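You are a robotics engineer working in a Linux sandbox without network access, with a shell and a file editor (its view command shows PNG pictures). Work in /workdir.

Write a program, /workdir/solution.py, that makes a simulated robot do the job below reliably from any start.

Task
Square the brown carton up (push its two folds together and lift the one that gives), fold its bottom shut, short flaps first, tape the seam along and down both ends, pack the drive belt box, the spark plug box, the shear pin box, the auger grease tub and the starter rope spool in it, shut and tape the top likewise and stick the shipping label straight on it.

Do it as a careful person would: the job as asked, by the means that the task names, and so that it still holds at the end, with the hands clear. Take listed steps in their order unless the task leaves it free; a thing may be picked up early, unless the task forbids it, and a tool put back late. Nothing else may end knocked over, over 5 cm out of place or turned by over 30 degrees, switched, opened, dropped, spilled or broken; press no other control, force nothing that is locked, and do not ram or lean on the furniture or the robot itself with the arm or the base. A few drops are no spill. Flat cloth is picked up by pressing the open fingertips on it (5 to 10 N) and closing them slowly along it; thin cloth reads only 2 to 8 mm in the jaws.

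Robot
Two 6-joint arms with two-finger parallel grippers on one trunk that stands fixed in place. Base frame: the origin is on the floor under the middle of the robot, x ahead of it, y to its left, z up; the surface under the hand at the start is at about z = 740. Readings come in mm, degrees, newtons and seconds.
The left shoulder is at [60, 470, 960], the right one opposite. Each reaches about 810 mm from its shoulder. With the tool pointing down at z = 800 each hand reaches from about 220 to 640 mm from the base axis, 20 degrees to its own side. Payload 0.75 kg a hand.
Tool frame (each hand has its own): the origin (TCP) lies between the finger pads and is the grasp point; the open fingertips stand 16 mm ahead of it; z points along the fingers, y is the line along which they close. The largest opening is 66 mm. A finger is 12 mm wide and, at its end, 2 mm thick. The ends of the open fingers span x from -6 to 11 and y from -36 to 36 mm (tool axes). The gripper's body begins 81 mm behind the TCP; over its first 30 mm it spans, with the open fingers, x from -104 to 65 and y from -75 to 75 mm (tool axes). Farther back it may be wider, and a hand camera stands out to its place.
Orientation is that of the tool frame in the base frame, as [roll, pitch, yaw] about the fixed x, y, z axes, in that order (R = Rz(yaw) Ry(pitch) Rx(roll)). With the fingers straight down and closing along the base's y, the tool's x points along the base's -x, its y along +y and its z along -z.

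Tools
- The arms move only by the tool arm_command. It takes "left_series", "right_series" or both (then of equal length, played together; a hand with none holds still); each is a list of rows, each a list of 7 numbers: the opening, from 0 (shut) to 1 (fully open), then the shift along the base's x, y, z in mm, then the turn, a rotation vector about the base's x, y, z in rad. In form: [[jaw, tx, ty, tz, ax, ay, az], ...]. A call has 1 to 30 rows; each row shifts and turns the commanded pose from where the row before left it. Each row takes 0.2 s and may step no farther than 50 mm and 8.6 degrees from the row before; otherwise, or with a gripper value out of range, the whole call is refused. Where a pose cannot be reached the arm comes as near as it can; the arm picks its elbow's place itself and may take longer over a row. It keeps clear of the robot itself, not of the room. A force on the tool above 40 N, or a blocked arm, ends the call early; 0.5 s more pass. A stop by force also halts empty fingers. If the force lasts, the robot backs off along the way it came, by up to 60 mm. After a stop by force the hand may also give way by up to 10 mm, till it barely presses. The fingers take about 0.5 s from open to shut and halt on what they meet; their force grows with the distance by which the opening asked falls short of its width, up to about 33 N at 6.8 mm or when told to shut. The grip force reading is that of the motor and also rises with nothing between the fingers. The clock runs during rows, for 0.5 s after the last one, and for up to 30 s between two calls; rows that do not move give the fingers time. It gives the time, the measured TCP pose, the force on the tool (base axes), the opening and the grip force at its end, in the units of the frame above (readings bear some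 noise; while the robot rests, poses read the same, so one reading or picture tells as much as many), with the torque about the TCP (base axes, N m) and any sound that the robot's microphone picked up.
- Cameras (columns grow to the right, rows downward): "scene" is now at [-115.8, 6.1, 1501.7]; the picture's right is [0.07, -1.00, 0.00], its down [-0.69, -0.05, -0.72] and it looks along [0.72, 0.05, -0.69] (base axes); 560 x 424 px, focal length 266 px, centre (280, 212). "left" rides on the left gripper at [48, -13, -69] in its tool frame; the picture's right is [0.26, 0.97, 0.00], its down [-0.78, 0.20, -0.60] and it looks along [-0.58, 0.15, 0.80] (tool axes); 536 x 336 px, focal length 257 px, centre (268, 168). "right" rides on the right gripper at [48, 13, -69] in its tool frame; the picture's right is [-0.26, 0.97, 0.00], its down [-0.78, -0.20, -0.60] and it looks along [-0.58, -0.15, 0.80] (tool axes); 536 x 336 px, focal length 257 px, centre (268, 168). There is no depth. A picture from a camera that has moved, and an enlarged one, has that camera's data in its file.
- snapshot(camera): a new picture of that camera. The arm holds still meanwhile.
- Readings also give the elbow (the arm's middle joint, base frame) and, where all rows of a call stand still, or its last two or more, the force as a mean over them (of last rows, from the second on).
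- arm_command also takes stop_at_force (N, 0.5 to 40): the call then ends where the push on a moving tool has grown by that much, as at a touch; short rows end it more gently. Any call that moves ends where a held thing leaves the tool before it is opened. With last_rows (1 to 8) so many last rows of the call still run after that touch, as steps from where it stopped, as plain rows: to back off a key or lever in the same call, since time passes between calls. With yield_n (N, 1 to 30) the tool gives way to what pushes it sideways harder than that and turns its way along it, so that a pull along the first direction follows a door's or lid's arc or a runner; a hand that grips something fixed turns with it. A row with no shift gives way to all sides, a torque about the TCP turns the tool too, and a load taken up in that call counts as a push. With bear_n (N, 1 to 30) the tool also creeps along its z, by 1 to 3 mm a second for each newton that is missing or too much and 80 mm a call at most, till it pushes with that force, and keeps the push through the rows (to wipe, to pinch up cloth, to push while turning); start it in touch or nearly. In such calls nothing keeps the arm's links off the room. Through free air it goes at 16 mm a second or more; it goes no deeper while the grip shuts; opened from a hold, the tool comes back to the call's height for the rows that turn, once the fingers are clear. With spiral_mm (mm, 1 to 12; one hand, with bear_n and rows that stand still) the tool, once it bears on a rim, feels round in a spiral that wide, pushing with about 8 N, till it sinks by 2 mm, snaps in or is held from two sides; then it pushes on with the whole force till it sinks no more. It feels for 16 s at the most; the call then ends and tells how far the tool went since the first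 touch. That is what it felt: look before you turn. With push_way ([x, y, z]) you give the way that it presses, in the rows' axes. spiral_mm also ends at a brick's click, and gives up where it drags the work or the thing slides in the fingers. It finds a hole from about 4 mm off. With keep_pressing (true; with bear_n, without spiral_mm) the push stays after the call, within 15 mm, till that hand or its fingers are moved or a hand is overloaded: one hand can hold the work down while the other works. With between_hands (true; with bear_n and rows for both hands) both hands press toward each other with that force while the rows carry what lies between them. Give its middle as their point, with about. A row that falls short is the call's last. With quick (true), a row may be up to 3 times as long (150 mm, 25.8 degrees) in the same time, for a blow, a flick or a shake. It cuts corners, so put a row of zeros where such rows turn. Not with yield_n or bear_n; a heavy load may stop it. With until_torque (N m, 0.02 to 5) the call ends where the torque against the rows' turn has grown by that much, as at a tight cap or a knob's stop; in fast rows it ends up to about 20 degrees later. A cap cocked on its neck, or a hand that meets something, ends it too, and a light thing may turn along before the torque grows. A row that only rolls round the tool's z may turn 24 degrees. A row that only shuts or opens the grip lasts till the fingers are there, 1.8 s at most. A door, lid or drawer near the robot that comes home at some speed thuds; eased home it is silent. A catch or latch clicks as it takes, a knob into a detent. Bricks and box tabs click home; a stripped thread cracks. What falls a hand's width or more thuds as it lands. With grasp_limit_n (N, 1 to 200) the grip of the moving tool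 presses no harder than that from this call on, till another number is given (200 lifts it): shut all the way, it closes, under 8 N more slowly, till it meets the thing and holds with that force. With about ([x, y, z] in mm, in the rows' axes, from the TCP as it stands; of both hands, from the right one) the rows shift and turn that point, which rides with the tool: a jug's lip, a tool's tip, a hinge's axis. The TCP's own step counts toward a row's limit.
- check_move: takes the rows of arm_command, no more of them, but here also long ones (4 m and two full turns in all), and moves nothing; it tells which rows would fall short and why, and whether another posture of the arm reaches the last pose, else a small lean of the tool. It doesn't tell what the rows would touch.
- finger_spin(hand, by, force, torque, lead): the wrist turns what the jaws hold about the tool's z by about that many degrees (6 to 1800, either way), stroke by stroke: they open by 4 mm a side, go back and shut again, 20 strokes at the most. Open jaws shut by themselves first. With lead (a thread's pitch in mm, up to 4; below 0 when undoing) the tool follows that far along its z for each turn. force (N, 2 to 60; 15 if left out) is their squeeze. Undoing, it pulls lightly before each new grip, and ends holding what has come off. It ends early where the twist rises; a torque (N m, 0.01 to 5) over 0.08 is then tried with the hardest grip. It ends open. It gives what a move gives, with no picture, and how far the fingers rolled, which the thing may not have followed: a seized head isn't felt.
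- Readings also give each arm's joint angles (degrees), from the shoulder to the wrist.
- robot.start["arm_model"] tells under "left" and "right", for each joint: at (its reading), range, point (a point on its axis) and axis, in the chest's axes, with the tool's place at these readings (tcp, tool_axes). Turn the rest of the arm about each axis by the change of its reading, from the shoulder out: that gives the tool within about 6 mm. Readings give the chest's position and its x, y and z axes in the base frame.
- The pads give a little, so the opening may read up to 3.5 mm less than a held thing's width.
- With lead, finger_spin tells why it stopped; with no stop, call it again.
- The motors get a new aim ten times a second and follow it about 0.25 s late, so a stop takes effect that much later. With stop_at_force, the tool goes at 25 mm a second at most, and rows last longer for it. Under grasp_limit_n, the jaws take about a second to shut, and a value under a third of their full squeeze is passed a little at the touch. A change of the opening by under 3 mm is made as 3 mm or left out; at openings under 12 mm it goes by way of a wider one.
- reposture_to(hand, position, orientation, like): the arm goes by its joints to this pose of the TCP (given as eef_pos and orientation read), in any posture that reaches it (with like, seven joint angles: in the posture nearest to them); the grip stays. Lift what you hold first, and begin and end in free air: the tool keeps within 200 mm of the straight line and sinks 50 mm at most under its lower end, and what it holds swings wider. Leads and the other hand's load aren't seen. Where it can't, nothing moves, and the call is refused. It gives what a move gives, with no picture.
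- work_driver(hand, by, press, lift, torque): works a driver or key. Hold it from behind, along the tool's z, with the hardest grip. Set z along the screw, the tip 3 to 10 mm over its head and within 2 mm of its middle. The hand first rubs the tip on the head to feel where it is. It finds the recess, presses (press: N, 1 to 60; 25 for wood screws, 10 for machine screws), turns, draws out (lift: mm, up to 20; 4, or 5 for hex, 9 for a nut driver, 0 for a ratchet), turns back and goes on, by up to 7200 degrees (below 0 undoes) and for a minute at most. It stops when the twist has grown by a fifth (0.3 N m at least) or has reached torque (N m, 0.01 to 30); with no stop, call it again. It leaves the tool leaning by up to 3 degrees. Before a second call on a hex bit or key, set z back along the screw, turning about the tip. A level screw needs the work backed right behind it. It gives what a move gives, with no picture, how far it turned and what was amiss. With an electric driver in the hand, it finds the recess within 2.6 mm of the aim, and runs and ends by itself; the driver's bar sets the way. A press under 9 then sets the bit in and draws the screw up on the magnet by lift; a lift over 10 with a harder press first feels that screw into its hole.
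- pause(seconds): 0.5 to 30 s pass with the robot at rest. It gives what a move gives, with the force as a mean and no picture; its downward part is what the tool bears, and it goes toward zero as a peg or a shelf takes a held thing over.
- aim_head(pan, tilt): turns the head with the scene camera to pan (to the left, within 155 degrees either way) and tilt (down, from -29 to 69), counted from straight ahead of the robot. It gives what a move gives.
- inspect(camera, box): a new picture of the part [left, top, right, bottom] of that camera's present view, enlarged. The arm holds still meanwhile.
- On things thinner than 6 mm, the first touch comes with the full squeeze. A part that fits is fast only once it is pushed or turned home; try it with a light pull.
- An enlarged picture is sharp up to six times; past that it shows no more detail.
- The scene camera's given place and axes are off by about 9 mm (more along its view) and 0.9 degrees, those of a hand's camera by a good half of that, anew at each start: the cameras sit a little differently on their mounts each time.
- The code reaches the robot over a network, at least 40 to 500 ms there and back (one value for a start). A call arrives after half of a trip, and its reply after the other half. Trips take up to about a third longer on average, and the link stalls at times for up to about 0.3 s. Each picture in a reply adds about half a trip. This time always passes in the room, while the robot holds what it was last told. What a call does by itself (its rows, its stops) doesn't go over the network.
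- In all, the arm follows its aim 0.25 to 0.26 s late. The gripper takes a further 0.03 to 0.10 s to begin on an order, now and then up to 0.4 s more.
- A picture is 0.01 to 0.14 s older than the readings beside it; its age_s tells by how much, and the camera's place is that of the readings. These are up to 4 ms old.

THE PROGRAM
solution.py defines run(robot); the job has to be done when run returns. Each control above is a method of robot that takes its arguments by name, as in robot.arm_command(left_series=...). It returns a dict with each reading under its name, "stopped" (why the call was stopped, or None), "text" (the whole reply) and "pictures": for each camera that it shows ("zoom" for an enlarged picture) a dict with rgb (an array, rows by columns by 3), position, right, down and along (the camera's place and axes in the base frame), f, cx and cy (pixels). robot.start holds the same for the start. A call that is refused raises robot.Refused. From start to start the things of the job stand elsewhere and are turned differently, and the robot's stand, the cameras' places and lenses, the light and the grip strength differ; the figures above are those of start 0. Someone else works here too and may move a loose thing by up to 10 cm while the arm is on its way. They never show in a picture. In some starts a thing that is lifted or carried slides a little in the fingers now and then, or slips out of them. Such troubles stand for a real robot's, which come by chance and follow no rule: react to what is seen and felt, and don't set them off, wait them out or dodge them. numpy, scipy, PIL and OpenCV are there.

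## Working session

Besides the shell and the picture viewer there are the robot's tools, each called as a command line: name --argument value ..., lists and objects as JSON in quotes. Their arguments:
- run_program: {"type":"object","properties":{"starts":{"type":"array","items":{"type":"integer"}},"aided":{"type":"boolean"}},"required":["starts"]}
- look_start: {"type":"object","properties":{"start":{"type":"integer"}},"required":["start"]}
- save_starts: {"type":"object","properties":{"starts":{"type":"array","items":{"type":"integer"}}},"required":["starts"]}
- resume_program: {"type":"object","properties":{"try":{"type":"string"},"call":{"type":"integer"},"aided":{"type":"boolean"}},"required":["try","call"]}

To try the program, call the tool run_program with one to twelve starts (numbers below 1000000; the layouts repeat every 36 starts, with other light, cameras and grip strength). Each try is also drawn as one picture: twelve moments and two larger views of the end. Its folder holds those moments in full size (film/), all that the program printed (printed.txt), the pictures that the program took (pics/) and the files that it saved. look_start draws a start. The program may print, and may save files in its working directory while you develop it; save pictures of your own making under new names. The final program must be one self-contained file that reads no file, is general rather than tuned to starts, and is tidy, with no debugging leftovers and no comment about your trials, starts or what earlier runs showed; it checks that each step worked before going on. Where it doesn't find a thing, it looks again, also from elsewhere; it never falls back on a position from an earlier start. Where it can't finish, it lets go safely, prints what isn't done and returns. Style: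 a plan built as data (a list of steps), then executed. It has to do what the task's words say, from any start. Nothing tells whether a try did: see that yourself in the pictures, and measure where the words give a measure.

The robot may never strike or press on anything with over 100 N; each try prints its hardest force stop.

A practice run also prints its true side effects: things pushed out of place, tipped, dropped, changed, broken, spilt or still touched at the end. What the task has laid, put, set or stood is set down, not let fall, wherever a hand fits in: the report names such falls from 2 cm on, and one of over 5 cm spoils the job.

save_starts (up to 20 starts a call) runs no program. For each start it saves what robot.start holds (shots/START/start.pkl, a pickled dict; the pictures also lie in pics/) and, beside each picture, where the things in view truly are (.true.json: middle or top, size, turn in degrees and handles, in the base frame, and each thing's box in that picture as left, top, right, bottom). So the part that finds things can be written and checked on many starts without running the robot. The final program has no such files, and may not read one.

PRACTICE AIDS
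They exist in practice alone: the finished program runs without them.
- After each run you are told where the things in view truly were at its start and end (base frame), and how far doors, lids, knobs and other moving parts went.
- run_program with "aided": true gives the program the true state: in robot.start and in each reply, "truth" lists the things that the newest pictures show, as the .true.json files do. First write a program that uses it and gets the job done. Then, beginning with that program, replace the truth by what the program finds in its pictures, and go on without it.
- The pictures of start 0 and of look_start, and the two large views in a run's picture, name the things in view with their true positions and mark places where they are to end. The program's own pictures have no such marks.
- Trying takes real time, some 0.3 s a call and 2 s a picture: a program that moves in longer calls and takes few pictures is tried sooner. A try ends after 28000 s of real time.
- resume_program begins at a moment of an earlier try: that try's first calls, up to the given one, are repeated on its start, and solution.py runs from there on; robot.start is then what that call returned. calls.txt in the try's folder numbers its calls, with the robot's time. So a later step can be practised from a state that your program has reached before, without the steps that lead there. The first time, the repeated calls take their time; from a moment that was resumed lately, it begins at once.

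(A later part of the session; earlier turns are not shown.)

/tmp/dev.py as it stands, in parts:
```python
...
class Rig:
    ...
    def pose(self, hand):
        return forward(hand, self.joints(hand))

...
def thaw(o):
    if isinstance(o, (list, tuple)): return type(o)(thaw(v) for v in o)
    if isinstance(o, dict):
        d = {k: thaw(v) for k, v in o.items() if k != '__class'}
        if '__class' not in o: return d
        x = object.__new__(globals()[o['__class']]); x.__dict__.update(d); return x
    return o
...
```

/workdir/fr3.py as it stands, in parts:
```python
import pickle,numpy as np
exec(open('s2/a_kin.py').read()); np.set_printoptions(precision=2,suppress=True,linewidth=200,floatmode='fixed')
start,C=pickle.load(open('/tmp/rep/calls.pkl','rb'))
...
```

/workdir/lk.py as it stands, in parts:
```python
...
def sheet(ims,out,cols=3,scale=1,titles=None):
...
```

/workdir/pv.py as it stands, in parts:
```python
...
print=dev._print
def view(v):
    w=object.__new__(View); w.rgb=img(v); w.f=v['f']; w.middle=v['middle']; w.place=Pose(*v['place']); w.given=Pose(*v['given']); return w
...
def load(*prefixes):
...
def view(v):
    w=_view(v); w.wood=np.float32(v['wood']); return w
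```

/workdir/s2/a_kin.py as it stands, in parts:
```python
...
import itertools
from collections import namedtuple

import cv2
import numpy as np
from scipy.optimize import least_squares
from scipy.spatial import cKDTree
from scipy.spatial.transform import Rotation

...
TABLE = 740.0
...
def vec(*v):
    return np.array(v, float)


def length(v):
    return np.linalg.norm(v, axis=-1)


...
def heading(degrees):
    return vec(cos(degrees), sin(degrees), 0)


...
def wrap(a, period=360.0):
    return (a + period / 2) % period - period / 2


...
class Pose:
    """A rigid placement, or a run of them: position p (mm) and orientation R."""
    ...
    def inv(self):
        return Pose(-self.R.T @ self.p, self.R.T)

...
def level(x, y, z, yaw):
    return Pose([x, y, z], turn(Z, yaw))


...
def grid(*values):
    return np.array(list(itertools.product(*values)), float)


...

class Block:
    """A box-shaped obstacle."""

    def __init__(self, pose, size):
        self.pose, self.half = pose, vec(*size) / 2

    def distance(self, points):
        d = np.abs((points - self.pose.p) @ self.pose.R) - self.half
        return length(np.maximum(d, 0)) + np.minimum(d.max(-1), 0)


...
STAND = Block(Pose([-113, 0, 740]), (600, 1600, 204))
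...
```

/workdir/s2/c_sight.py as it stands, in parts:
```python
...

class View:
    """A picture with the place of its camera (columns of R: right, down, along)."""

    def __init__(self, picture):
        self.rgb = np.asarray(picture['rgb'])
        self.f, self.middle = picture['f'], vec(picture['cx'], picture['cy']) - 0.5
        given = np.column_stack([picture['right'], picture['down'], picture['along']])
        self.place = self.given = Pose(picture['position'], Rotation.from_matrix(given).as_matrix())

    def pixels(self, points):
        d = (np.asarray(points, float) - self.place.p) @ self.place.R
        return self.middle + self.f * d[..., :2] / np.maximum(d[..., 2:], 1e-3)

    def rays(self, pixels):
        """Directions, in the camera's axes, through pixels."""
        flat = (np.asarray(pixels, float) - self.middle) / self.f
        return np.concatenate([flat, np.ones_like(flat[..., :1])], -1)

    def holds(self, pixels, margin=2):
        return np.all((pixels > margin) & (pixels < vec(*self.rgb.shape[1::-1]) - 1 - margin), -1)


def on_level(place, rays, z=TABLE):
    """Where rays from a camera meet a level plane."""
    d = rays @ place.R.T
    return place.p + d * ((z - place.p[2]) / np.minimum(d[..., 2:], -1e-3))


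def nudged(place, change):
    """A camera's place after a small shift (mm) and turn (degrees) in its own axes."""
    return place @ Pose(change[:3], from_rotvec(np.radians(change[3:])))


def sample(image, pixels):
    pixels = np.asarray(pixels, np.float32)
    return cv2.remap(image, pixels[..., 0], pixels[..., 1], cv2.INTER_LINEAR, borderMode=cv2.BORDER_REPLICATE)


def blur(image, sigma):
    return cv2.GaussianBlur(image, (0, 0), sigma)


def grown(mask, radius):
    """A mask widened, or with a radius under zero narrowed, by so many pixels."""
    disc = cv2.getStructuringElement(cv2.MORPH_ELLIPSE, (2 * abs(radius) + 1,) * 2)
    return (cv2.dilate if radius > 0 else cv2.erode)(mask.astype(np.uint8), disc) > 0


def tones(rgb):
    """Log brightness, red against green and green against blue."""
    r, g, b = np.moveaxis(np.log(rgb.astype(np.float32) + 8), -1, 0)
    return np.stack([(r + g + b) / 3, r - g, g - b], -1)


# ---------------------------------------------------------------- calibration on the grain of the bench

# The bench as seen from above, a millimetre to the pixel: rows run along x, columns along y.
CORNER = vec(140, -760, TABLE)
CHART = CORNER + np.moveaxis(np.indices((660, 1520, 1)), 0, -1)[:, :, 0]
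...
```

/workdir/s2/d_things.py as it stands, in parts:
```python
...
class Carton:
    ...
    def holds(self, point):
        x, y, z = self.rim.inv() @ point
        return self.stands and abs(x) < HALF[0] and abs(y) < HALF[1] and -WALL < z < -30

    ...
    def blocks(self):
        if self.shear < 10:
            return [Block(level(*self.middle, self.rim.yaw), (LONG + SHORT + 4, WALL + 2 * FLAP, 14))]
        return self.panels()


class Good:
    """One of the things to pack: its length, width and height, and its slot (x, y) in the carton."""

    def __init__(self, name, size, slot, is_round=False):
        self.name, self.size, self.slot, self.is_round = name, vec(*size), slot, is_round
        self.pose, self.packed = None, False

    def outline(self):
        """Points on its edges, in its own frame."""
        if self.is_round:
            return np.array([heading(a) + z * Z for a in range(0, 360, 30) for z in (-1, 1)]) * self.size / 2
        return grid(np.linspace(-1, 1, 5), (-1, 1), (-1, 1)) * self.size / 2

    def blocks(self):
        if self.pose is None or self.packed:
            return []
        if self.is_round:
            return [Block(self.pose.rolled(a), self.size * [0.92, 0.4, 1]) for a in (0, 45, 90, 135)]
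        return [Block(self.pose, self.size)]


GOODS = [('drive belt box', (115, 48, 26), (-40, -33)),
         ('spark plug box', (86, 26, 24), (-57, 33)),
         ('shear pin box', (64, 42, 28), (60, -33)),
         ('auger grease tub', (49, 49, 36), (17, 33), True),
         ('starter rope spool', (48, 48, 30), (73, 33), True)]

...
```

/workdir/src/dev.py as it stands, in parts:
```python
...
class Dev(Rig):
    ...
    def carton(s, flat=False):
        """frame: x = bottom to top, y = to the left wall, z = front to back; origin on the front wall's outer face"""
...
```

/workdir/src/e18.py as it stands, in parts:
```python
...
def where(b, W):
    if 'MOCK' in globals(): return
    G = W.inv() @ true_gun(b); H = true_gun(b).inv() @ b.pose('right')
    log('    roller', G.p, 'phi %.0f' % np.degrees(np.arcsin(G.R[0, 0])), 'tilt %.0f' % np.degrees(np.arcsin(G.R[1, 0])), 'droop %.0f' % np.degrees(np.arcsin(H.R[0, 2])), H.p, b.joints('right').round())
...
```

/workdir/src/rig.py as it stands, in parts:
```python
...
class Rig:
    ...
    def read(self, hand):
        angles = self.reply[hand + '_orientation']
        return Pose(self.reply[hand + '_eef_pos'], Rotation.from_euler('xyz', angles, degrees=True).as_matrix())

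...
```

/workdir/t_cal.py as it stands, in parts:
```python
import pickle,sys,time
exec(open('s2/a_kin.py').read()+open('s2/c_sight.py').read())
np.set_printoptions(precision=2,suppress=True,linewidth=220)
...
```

View /tmp/a.png

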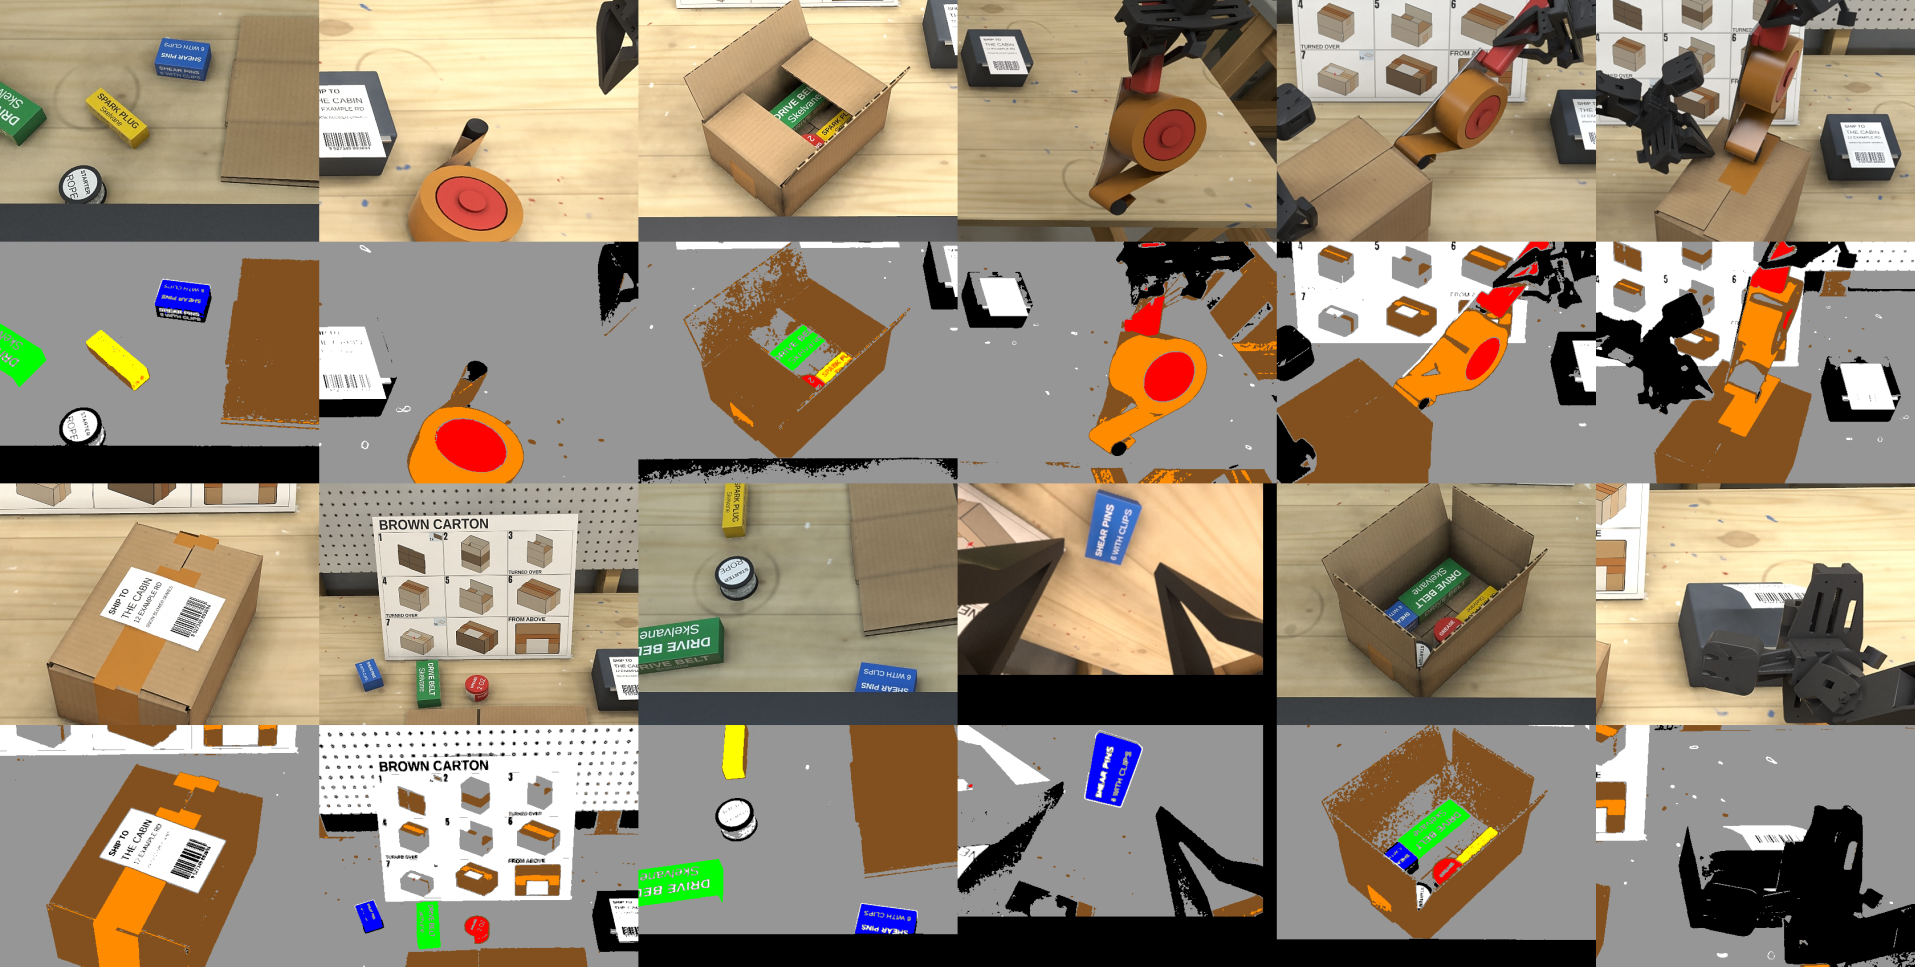

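```bash
cd /workdir && python3 - <<'E'
p='s2/c_sight.py'; s=open(p).read()
s=s.replace('''class View:
    """A picture with the place of its camera (columns of R: right, down, along)."""

    def __init__(self, picture):
        self.rgb = np.asarray(picture['rgb'])
''','''# Tests on a pixel's tones, which count from those of the bench's wood.
COLOURS = {'green': lambda light, rg, gb: (rg < -0.35) & (gb > -0.22),
           'blue': lambda light, rg, gb: (rg < -0.24) & (gb < -0.5),
           'yellow': lambda light, rg, gb: (gb > 0.5) & (rg < 0.19),
           'red': lambda light, rg, gb: (rg > 0.38) & (gb < 0.3 * rg - 0.05),
           'orange': lambda light, rg, gb: (rg > 0.16) & (gb > 0.22),
           'brown': lambda light, rg, gb: (rg - 0.35 * np.minimum(gb, 0.1) > 0.045) & (gb > -0.12),
           'grey': lambda light, rg, gb: (gb < -0.12) & (gb > -0.55) & (rg < 0.03) & (rg > -0.35),
           'dark': lambda light, rg, gb: (gb < -0.1) & (rg < 0.1) & (light < -0.6),
           'pale': lambda light, rg, gb: (gb < -0.12) & (np.abs(rg + 0.1) < 0.12) & (light > -0.5),
           'white': lambda light, rg, gb: (gb < -0.12) & (np.abs(rg + 0.1) < 0.12) & (light > -0.1)}


class View:
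    """A picture with the place of its camera (columns of R: right, down, along)."""

    def __init__(self, picture, wood):
        self.rgb, self.wood = np.asarray(picture['rgb']), wood
''')
s=s.replace('''        return np.all((pixels > margin) & (pixels < vec(*self.rgb.shape[1::-1]) - 1 - margin), -1)
''','''        return np.all((pixels > margin) & (pixels < vec(*self.rgb.shape[1::-1]) - 1 - margin), -1)

    @cached_property
    def tones(self):
        return blur(tones(self.rgb), 0.8) - np.float32(self.wood)

    def shows(self, *colours):
        return np.any([COLOURS[colour](*np.moveaxis(self.tones, -1, 0)) for colour in colours], axis=0)

    def evidence(self, *colours):
        """How much each pixel speaks for a thing of some colours; grey may be print on it, or an arm in front of it."""
        return blur(np.where(self.shows(*colours), 1, np.where(self.shows('grey', 'dark'), -0.3, -1)).astype(np.float32), 1)

    def outline(self, points):
        return cv2.convexHull(np.clip(self.pixels(points), -4000, 4000).astype(np.float32))[:, 0]

    def covered(self, outlines):
        mask = np.zeros(self.rgb.shape[:2], np.uint8)
        for outline in outlines:
            cv2.fillConvexPoly(mask, np.int32(16 * outline), 1, shift=4)
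        return mask

    def total(self, evidence, outlines):
        mask = self.covered(outlines)
        return cv2.mean(evidence, mask)[0] * cv2.countNonZero(mask)

    def hidden(self, point, blocks):
        """The pixels at which some blocks are in front of a thing at a point."""
        def parted(block):
            near, far = block.pose.inv() @ [self.place.p, point]
            return np.any((near * np.sign(far) < block.half) & (np.abs(far) > block.half))

        return self.covered([self.outline(block.corners()) for block in blocks if parted(block)])

    def blobs(self, colour, least):
        """The middles of the patches of a colour that have at least so many pixels, largest first."""
        _, _, stats, middles = cv2.connectedComponentsWithStats(self.shows(colour).astype(np.uint8))
        return [middles[i] for i in np.argsort(-stats[:, 4]) if i and stats[i, 4] > least]
''')
s=s.replace('''# ---------------------------------------------------------------- calibration on the grain''','''def climb(score, x, steps, halvings):
    """Improves some numbers, a step in one of them at a time, with ever finer steps; gives the score and the numbers."""
    x, best = np.array(x, float), score(x)
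    for step in 0.5 ** np.arange(halvings + 1)[:, None] * steps:
        for _ in range(4):
            before = best
            for change in (*np.diag(step)[step > 0], *-np.diag(step)[step > 0]):
                while (new := score(x + change)) > best:
                    x, best = x + change, new
            if best == before:
                break
    return best, x


class Likeness:
    """How well a view shows a thing with convex parts of some colours, given as (points, colours); the first has none around it."""

    def __init__(self, view, parts, hidden=0):
        self.view, self.parts = view, [(points, view.evidence(*colours.split()) * (1 - hidden)) for points, colours in parts]
        self.spill = np.maximum(self.parts[0][1], 0)

    def total(self, pose):
        outlines = [self.view.outline(pose @ points) for points, _ in self.parts]
        middle = (outlines[0].min(0) + outlines[0].max(0)) / 2
        spill = self.view.total(self.spill, [middle + 1.25 * (outlines[0] - middle)]) - self.view.total(self.spill, outlines[:1])
        return sum(self.view.total(evidence, [outline]) for (_, evidence), outline in zip(self.parts, outlines)) - spill

    def share(self, pose):
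        return self.total(pose) / sum(cv2.contourArea(self.view.outline(pose @ points)) + 1 for points, _ in self.parts)

    def fit(self, pose, turns=True):
        """The best level pose near a given one."""
        def moved(x):
            return pose @ level(*x[:2], 0, x[2])

        return moved(climb(lambda x: self.total(moved(x)), np.zeros(3), (8, 8, 8 * turns), 4)[1])


def search(view, parts, z, yaws, hidden=0):
    """The share of a thing that shows, and its pose, where a view shows it best on the bench at a height."""
    likeness, key = Likeness(view, parts, hidden), parts[0][0]
    starts = []
    for pixel in view.blobs(parts[0][1].split()[0], 40)[:30]:
        point = on_level(view.place, view.rays(pixel), z + key[:, 2].mean())
        if 120 < point[0] < 820 and abs(point[1]) < 700:
            starts.append(max((level(*point, yaw) @ Pose(-key.mean(0)) for yaw in yaws), key=likeness.total))
    poses = [likeness.fit(start, len(yaws) > 1) for start in sorted(starts, key=likeness.total)[-3:]]
    return max([(likeness.share(pose), pose) for pose in poses], key=lambda pair: pair[0], default=(0, None))


# ---------------------------------------------------------------- calibration on the grain''')
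open(p,'w').write(s)
p='s2/a_kin.py'; s=open(p).read()
s=s.replace("from collections import namedtuple\n","from collections import namedtuple\nfrom functools import cached_property\n").replace("from scipy.spatial import cKDTree\n","")
s=s.replace('''    def distance(self, points):''','''    def corners(self):
        return self.pose @ (CORNERS * self.half)

    def distance(self, points):''')
s=s.replace('''class Block:''','''CORNERS = grid((-1, 1), (-1, 1), (-1, 1))


class Block:''')
open(p,'w').write(s)
p='s2/d_things.py'; s=open(p).read()
s=s.replace('''class Good:
    """One of the things to pack: its length, width and height, and its slot (x, y) in the carton."""

    def __init__(self, name, size, slot, is_round=False):
        self.name, self.size, self.slot, self.is_round = name, vec(*size), slot, is_round
        self.pose, self.packed = None, False
''','''def box(middle, size):
    return middle + CORNERS * size / 2


def drum(diameter, *heights, middle=(0, 0, 0)):
    return np.array([diameter / 2 * heading(a) + z * Z for a in range(0, 360, 15) for z in heights]) + middle


class Good:
    """One of the things to pack: its length, width and height, its slot (x, y) in the carton, and its colour or its parts."""

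    def __init__(self, name, size, slot, looks):
        self.name, self.size, self.slot, self.is_round = name, vec(*size), slot, not isinstance(looks, str)
        self.parts = looks if self.is_round else [(box(0, self.size), looks)]
        self.pose, self.packed = None, False
''')
s=s.replace('''GOODS = [('drive belt box', (115, 48, 26), (-40, -33)),
         ('spark plug box', (86, 26, 24), (-57, 33)),
         ('shear pin box', (64, 42, 28), (60, -33)),
         ('auger grease tub', (49, 49, 36), (17, 33), True),
         ('starter rope spool', (48, 48, 30), (73, 33), True)]''','''GOODS = [('drive belt box', (115, 48, 26), (-40, -33), 'green'),
         ('spark plug box', (86, 26, 24), (-57, 33), 'yellow'),
         ('shear pin box', (64, 42, 28), (60, -33), 'blue'),
         ('auger grease tub', (49, 49, 36), (17, 33), [(drum(49, 18, -14), 'red'), (drum(49, 18, 11), 'red'), (drum(49, 18), 'red')]),
         ('starter rope spool', (48, 48, 30), (73, 33), [(drum(39, 15), 'pale'), (drum(48, 15, -15), 'grey dark')])]''')
open(p,'w').write(s)
E
cat > t_goods.py <<'E'
from pv import *
import time
L=load('077','079','082')
from collections import defaultdict
E=defaultdict(list); bad=[]; t0=time.time(); n=0
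for r in L:
    if r['kind'] not in ('find_everything','find_goods','has_moved'): continue
    if r['kind']=='has_moved' and r['args'][0][0]!='good': continue
    B=thaw(r['after'])
    for v in r['views']:
        if v['cam']=='whole': continue
        w=view(v)
        for i,g in enumerate(GOODS):
            good=Good(*g); t=r['T'].get(good.name)
            if r['kind']!='find_everything' and i not in (r['args'][0] if r['kind']=='find_goods' else [r['args'][0][1]]): continue
            if B['carton'].holds(t['centre']): continue
            z=t['centre'][2]; z=TABLE+good.size[2]/2 if abs(z-TABLE-good.size[2]/2)<3 else z
            q,P=search(w,good.parts,z,[0] if good.is_round else range(0,180,15)); n+=1
            inview=w.holds(w.pixels(vec(*t['centre'])),10)
            e=np.r_[(P.p-t['centre'])[:2],0 if good.is_round else wrap(P.yaw-t['yaw'],180)] if P else np.full(3,999)
            kind='hand' if v['cam']!='scene' else r['kind']
            if length(e[:2])<15: E[i,kind].append([q,*e])
            if (length(e[:2])>8 and q>0.2) or (inview and q<0.4): 
                bad.append((w,good,P,f"{r['run'][4:]} {i} q{q:.2f} {e.round()}"))
np.set_printoptions(precision=2)
for k in sorted(E):
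    a=np.array(E[k]); m=a[:,0]>0.3; print(k,len(a),m.sum(),'q',np.percentile(a[:,0],[10,50,90]),'mean',a[m,1:].mean(0),'sd',a[m,1:].std(0),'max',np.abs(a[m,1:]).max(0))
print(len(bad),n,(time.time()-t0)/n)
ims=[]
for w,good,P,_ in bad[:24]:
    im=w.rgb.copy()
    if P:
        for pts,_ in good.parts: cv2.polylines(im,[np.int32(w.outline(P@pts))],True,(255,0,255),1)
    ims.append(im)
if ims: sheet(ims,'/tmp/a.png',6,0.57,[b[3] for b in bad])
E
python3 t_goods.py
```

```text
(0, 'find_everything') 22 17 q [0.2  0.46 0.8 ] mean [0.86 2.54 0.21] sd [2.68 1.46 1.1 ] max [7.85 4.7  2.5 ]
(0, 'find_goods') 12 12 q [0.55 0.58 0.61] mean [0.8  1.25 1.71] sd [3.09 2.09 1.25] max [6.89 4.14 4.5 ]
(0, 'hand') 11 10 q [0.49 0.54 0.59] mean [1.37 0.5  0.3 ] sd [2.84 1.63 0.46] max [7.11 3.4  1.  ]
(0, 'has_moved') 12 12 q [0.34 0.55 0.66] mean [2.21 1.28 0.17] sd [2.69 1.7  1.96] max [6.79 3.93 4.  ]
(1, 'find_everything') 12 12 q [0.61 0.77 0.87] mean [-1.14  1.44  0.17] sd [3.37 1.39 1.43] max [6.33 4.6  3.  ]
(1, 'find_goods') 10 10 q [0.85 0.87 0.9 ] mean [0.68 0.58 0.8 ] sd [4.42 2.54 0.51] max [8.95 4.91 1.5 ]
(1, 'hand') 11 10 q [0.56 0.76 0.93] mean [1.36 1.45 0.35] sd [4.84 2.5  0.45] max [8.45 5.76 1.  ]
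(1, 'has_moved') 11 11 q [0.72 0.84 0.88] mean [0.2  1.3  0.45] sd [3.79 2.01 0.5 ] max [6.73 4.36 1.  ]
(2, 'find_everything') 24 22 q [0.35 0.57 0.83] mean [-0.51  1.68 -0.27] sd [3.63 2.08 0.78] max [7.2 6.4 2. ]
(2, 'find_goods') 11 11 q [0.63 0.65 0.73] mean [-1.02  1.42  1.23] sd [3.98 1.96 0.69] max [9.34 6.04 2.5 ]
(2, 'hand') 12 12 q [0.69 0.77 0.82] mean [-0.01  0.96  0.12] sd [3.01 2.39 0.36] max [5.84 7.11 1.  ]
(2, 'has_moved') 12 12 q [0.38 0.62 0.8 ] mean [-0.5   1.43  0.17] sd [3.02 1.85 0.96] max [6.95 6.67 2.  ]
(3, 'find_everything') 29 21 q [0.02 0.52 0.73] mean [-1.91  1.29  0.  ] sd [2.4  1.21 0.  ] max [7.44 3.96 0.  ]
(3, 'find_goods') 10 10 q [0.5  0.53 0.69] mean [-2.74 -0.63  0.  ] sd [3.38 1.86 0.  ] max [9.6  4.23 0.  ]
(3, 'hand') 10 10 q [0.61 0.63 0.69] mean [-0.9   0.57  0.  ] sd [2.33 1.62 0.  ] max [5.17 4.98 0.  ]
(3, 'has_moved') 10 9 q [0.32 0.47 0.68] mean [-4.24  0.29  0.  ] sd [4.24 1.46 0.  ] max [12.49  3.59  0.  ]
(4, 'find_everything') 16 16 q [0.47 0.73 0.86] mean [-0.7   1.71  0.  ] sd [3.64 1.7  0.  ] max [7.13 4.52 0.  ]
(4, 'find_goods') 8 8 q [0.79 0.82 0.86] mean [-0.35  0.67  0.  ] sd [4.52 2.23 0.  ] max [9.69 5.26 0.  ]
(4, 'hand') 7 7 q [0.87 0.91 0.96] mean [-0.45  1.1   0.  ] sd [3.24 1.84 0.  ] max [6.75 4.49 0.  ]
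(4, 'has_moved') 8 8 q [0.76 0.79 0.84] mean [-0.14  1.21  0.  ] sd [3.24 1.99 0.  ] max [6.7  4.96 0.  ]
107 566 0.07491093052570896
```

View /tmp/a.png

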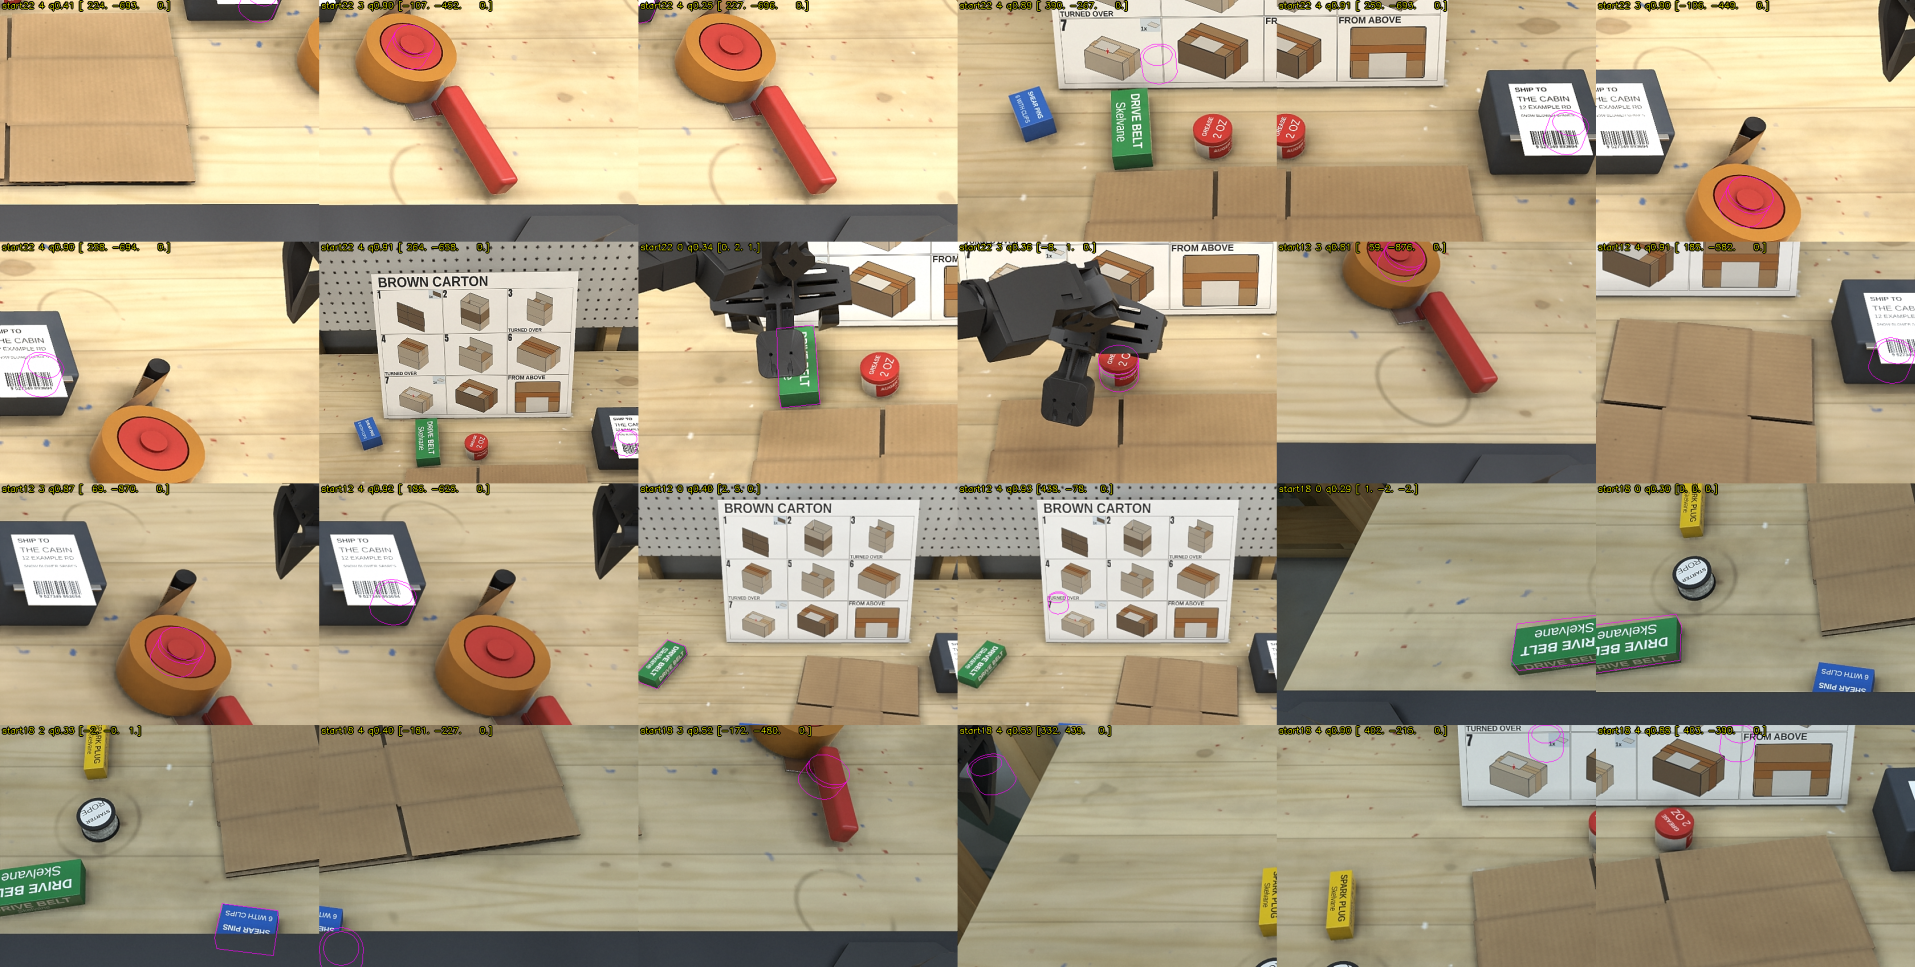

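```bash
cd /workdir && python3 - <<'E'
p='s2/c_sight.py'; s=open(p).read()
a=s.index("    def shows(self, *colours):"); b=s.index("    def outline(self, points):")
s=s[:a]+'''    def shows(self, colour):
        return COLOURS[colour](*np.moveaxis(self.tones, -1, 0))

    def patches(self, colour):
        """The contours of the patches of a colour, with the print on them."""
        mask = grown(grown(self.shows(colour), 1), -1).astype(np.uint8)
        return cv2.findContours(mask, cv2.RETR_EXTERNAL, cv2.CHAIN_APPROX_SIMPLE)[0]

    def evidence(self, colour):
        """How much each pixel speaks for a thing of a colour; where it is dark, an arm may be in front of it."""
        if colour not in self.known:
            evidence = np.where(self.shows('dark'), -0.3, -1).astype(np.float32)
            self.known[colour] = blur(cv2.drawContours(evidence, self.patches(colour), -1, 1, cv2.FILLED), 1.2)
        return self.known[colour]

'''+s[b:]
s=s.replace("self.rgb, self.wood = np.asarray(picture['rgb']), wood","self.rgb, self.wood, self.known = np.asarray(picture['rgb']), wood, {}")
a=s.index("    def blobs(self, colour, least):"); b=s.index("def on_level(")
s=s[:a].rstrip()+"\n\n\n"+s[b:]
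a=s.index("class Likeness:"); b=s.index("# ---------------------------------------------------------------- calibration on the grain")
s=s[:a]+'''class Likeness:
    """How well a view shows a thing whose convex parts are given as (points, colour), where it is not hidden."""

    def __init__(self, view, parts, hidden=0):
        self.view, self.parts = view, [(points, view.evidence(colour) * (1 - hidden)) for points, colour in parts]

    def total(self, pose):
        return sum(self.view.total(evidence, [self.view.outline(pose @ points)]) for points, evidence in self.parts)

    def share(self, pose):
        return self.total(pose) / sum(cv2.contourArea(self.view.outline(pose @ points)) + 1 for points, _ in self.parts)

    def fit(self, pose, turns=True):
        """The best level pose near a given one."""
        def moved(x):
            return pose @ level(*x[:2], 0, x[2])

        pose = moved(climb(lambda x: self.total(moved(x)), np.zeros(3), (8, 8, 8 * turns), 4)[1])
        return Sighting(self.share(pose), pose)


Sighting = namedtuple('Sighting', 'share pose')
NOTHING = Sighting(-1, None)


def best_of(sightings):
    return max(sightings, key=lambda sighting: sighting.share, default=NOTHING)


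def search(view, parts, z, yaws, blocks):
    """Where on the bench, at a height and not behind some blocks, a view shows a thing best; its first part is the one sought."""
    (key, colour), found = parts[0], []
    for patch in sorted(view.patches(colour), key=cv2.contourArea)[-25:]:
        pixel = np.mean(cv2.boxPoints(cv2.minAreaRect(patch)), axis=0)
        point = on_level(view.place, view.rays(pixel), z + key[:, 2].mean())
        starts = [level(*point, yaw) @ Pose(-key.mean(0)) for yaw in yaws]
        size = cv2.contourArea(patch) / max(cv2.contourArea(view.outline(start @ key)) + 1 for start in starts)
        if 120 < point[0] < 820 and abs(point[1]) < 700 and 0.15 < size < 1.3:
            hidden = view.hidden(point, blocks)
            if sample(hidden, [[pixel]]) == 0:
                likeness = Likeness(view, parts, hidden)
                found.append(likeness.fit(max(starts, key=likeness.total), len(yaws) > 1))
    return best_of(found)


'''+s[b:]
s=s.replace("""           'grey': lambda light, rg, gb: (gb < -0.12) & (gb > -0.55) & (rg < 0.03) & (rg > -0.35),
""","")
open(p,'w').write(s)
p='s2/d_things.py'; s=open(p).read()
s=s.replace("[(drum(39, 15), 'pale'), (drum(48, 15, -15), 'grey dark')]","[(drum(39, 15), 'pale'), (drum(48, 15), 'dark')]")
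open(p,'w').write(s)
E
sed -i 's/w=_view(v); w.wood=np.float32(v\[.wood.\]); return w/w=_view(v); w.wood=np.float32(v["wood"]); w.known={}; return w/' pv.py
cat > t_goods.py <<'E'
from pv import *
import time
L=load('077','079','082')
from collections import defaultdict
E=defaultdict(list); bad=[]; t0=time.time(); n=0; A=defaultdict(list); ex={}
for r in L:
    if r['kind'] not in ('find_everything','find_goods','has_moved'): continue
    if r['kind']=='has_moved' and r['args'][0][0]!='good': continue
    B=thaw(r['after']); blocks=[STAND]+[b for k in ('gun','feeder','leaflet') if B[k] for b in B[k].blocks()]
    for v in r['views']:
        if v['cam']=='whole': continue
        w=view(v)
        for i,g in enumerate(GOODS):
            good=Good(*g); t=r['T'].get(good.name)
            if r['kind']!='find_everything' and i not in (r['args'][0] if r['kind']=='find_goods' else [r['args'][0][1]]): continue
            if B['carton'].holds(t['centre']): continue
            z=t['centre'][2]; z=TABLE+good.size[2]/2 if abs(z-TABLE-good.size[2]/2)<3 else z
            q,P=search(w,good.parts,z,[0] if good.is_round else range(0,180,15),blocks); n+=1
            inview=w.holds(w.pixels(vec(*t['centre'])),10)
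            e=np.r_[(P.p-t['centre'])[:2],0 if good.is_round else wrap(P.yaw-t['yaw'],180)] if P else np.full(3,999)
            kind='hand' if v['cam']!='scene' else r['kind']
            if length(e[:2])<15:
                E[i,kind].append((r['run'],[q,*e]))
                if q>0.5 and i<3 and kind!='hand': A[r['run']].append(e)
                if kind in('find_goods','hand'): ex[i,kind]=(w,good,P,f'{q:.2f}')
            if (length(e[:2])>12 and q>0.1) or (inview and q<0.4): 
                bad.append((w,good,P,f"{r['run'][4:]} {i} q{q:.2f} {e.round()}"))
np.set_printoptions(precision=2)
A={k:np.mean(v,0) for k,v in A.items()}; print(A)
for k in sorted(E):
    a=np.array([vec(*x)-[0,*A[run]] for run,x in E[k]]); m=a[:,0]>0.3; print(k,len(a),m.sum(),'q',np.percentile(a[:,0],[10,50,90]),'mean',a[m,1:].mean(0),'sd',a[m,1:].std(0),'max',np.abs(a[m,1:]).max(0))
print(len(bad),n,(time.time()-t0)/n)
ims=[]; bad=[ex[k] for k in sorted(ex) if k[0]>2]+bad
for w,good,P,_ in bad[:20]:
    im=w.rgb.copy()
    if P:
        for pts,_ in good.parts: cv2.polylines(im,[np.int32(w.outline(P@pts))],True,(255,0,255),1)
    ims.append(im)
if ims: sheet(ims,'/tmp/a.png',4,0.8,[b[3] for b in bad])
E
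python3 t_goods.py
```

```text
{'077_start22': array([-0.74,  1.85,  1.  ]), '079_start12': array([1.58, 3.16, 0.63]), '079_start18': array([-2.71,  0.56,  1.69]), '079_start22': array([-1.28,  1.9 ,  1.  ]), '079_start3': array([-7.32,  5.2 ,  0.56]), '082_start12': array([1.81, 2.67, 0.81]), '082_start22': array([-1.83,  1.87,  1.47]), '082_start30': array([ 5.81, -1.13,  0.39]), '082_start5': array([ 1.67, -0.45, -0.19])}
(0, 'find_everything') 19 18 q [0.43 0.67 0.9 ] mean [ 1.31  0.46 -1.32] sd [1.53 1.22 2.54] max [ 5.56  2.78 10.69]
(0, 'find_goods') 12 12 q [0.69 0.72 0.75] mean [-0.33  0.13  0.56] sd [0.71 1.03 1.03] max [1.66 2.35 3.  ]
(0, 'hand') 12 12 q [0.55 0.69 0.78] mean [ 0.78 -0.32 -0.32] sd [2.87 1.16 0.58] max [7.04 2.06 1.69]
(0, 'has_moved') 12 12 q [0.46 0.73 0.8 ] mean [ 1.31  0.42 -0.82] sd [2.87 0.63 1.6 ] max [10.18  1.99  4.69]
(1, 'find_everything') 12 12 q [0.61 0.86 0.87] mean [ 0.02 -0.1  -0.08] sd [1.18 1.16 0.86] max [2.62 1.9  1.81]
(1, 'find_goods') 10 10 q [0.88 0.88 0.9 ] mean [-0.28 -0.65  0.16] sd [0.6  0.63 0.81] max [1.77 1.28 1.69]
(1, 'hand') 11 10 q [0.66 0.83 0.92] mean [ 1.05 -0.59 -0.3 ] sd [1.35 0.97 0.65] max [3.19 2.02 1.31]
(1, 'has_moved') 11 11 q [0.73 0.86 0.89] mean [ 0.21 -0.34 -0.22] sd [0.6  0.88 0.92] max [1.22 1.73 1.81]
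(2, 'find_everything') 22 21 q [0.42 0.63 0.88] mean [-0.1  -0.37 -1.04] sd [0.67 0.92 1.3 ] max [1.26 2.22 3.  ]
(2, 'find_goods') 11 11 q [0.65 0.66 0.85] mean [-1.09  0.23  3.31] sd [1.   0.75 2.38] max [2.45 1.59 9.11]
(2, 'hand') 12 12 q [0.72 0.91 0.92] mean [ 0.4  -0.3  -0.53] sd [1.17 1.18 0.89] max [2.2  2.34 1.97]
(2, 'has_moved') 10 10 q [0.62 0.81 0.86] mean [-0.11 -0.07 -0.79] sd [0.74 0.58 1.12] max [1.4  1.06 2.39]
(3, 'find_everything') 22 21 q [0.65 0.72 0.87] mean [-1.5  -0.48 -0.87] sd [1.06 0.66 0.51] max [3.75 1.63 1.69]
(3, 'find_goods') 10 10 q [0.68 0.7  0.84] mean [-1.9  -1.92 -0.89] sd [0.79 0.61 0.68] max [2.55 2.85 1.69]
(3, 'hand') 10 10 q [0.84 0.92 0.93] mean [-0.06 -0.5  -0.89] sd [1.21 1.09 0.68] max [2.11 1.77 1.69]
(3, 'has_moved') 10 10 q [0.36 0.61 0.84] mean [-4.65 -1.12 -0.89] sd [4.66 0.89 0.68] max [13.68  2.3   1.69]
(4, 'find_everything') 18 11 q [0.03 0.91 0.94] mean [-1.4  -1.21 -0.77] sd [0.66 1.03 0.49] max [3.22 2.24 1.69]
(4, 'find_goods') 8 8 q [0.93 0.95 0.96] mean [-1.2  -1.54 -0.65] sd [1.11 0.59 0.64] max [3.07 2.56 1.69]
(4, 'hand') 8 7 q [0.63 0.94 0.96] mean [-0.52 -0.87 -0.76] sd [1.01 1.03 0.59] max [2.77 2.64 1.69]
(4, 'has_moved') 8 6 q [0.08 0.89 0.94] mean [-1.42 -0.9  -0.62] sd [0.89 1.14 0.73] max [3.29 1.77 1.69]
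34 566 0.018955024729347902
```

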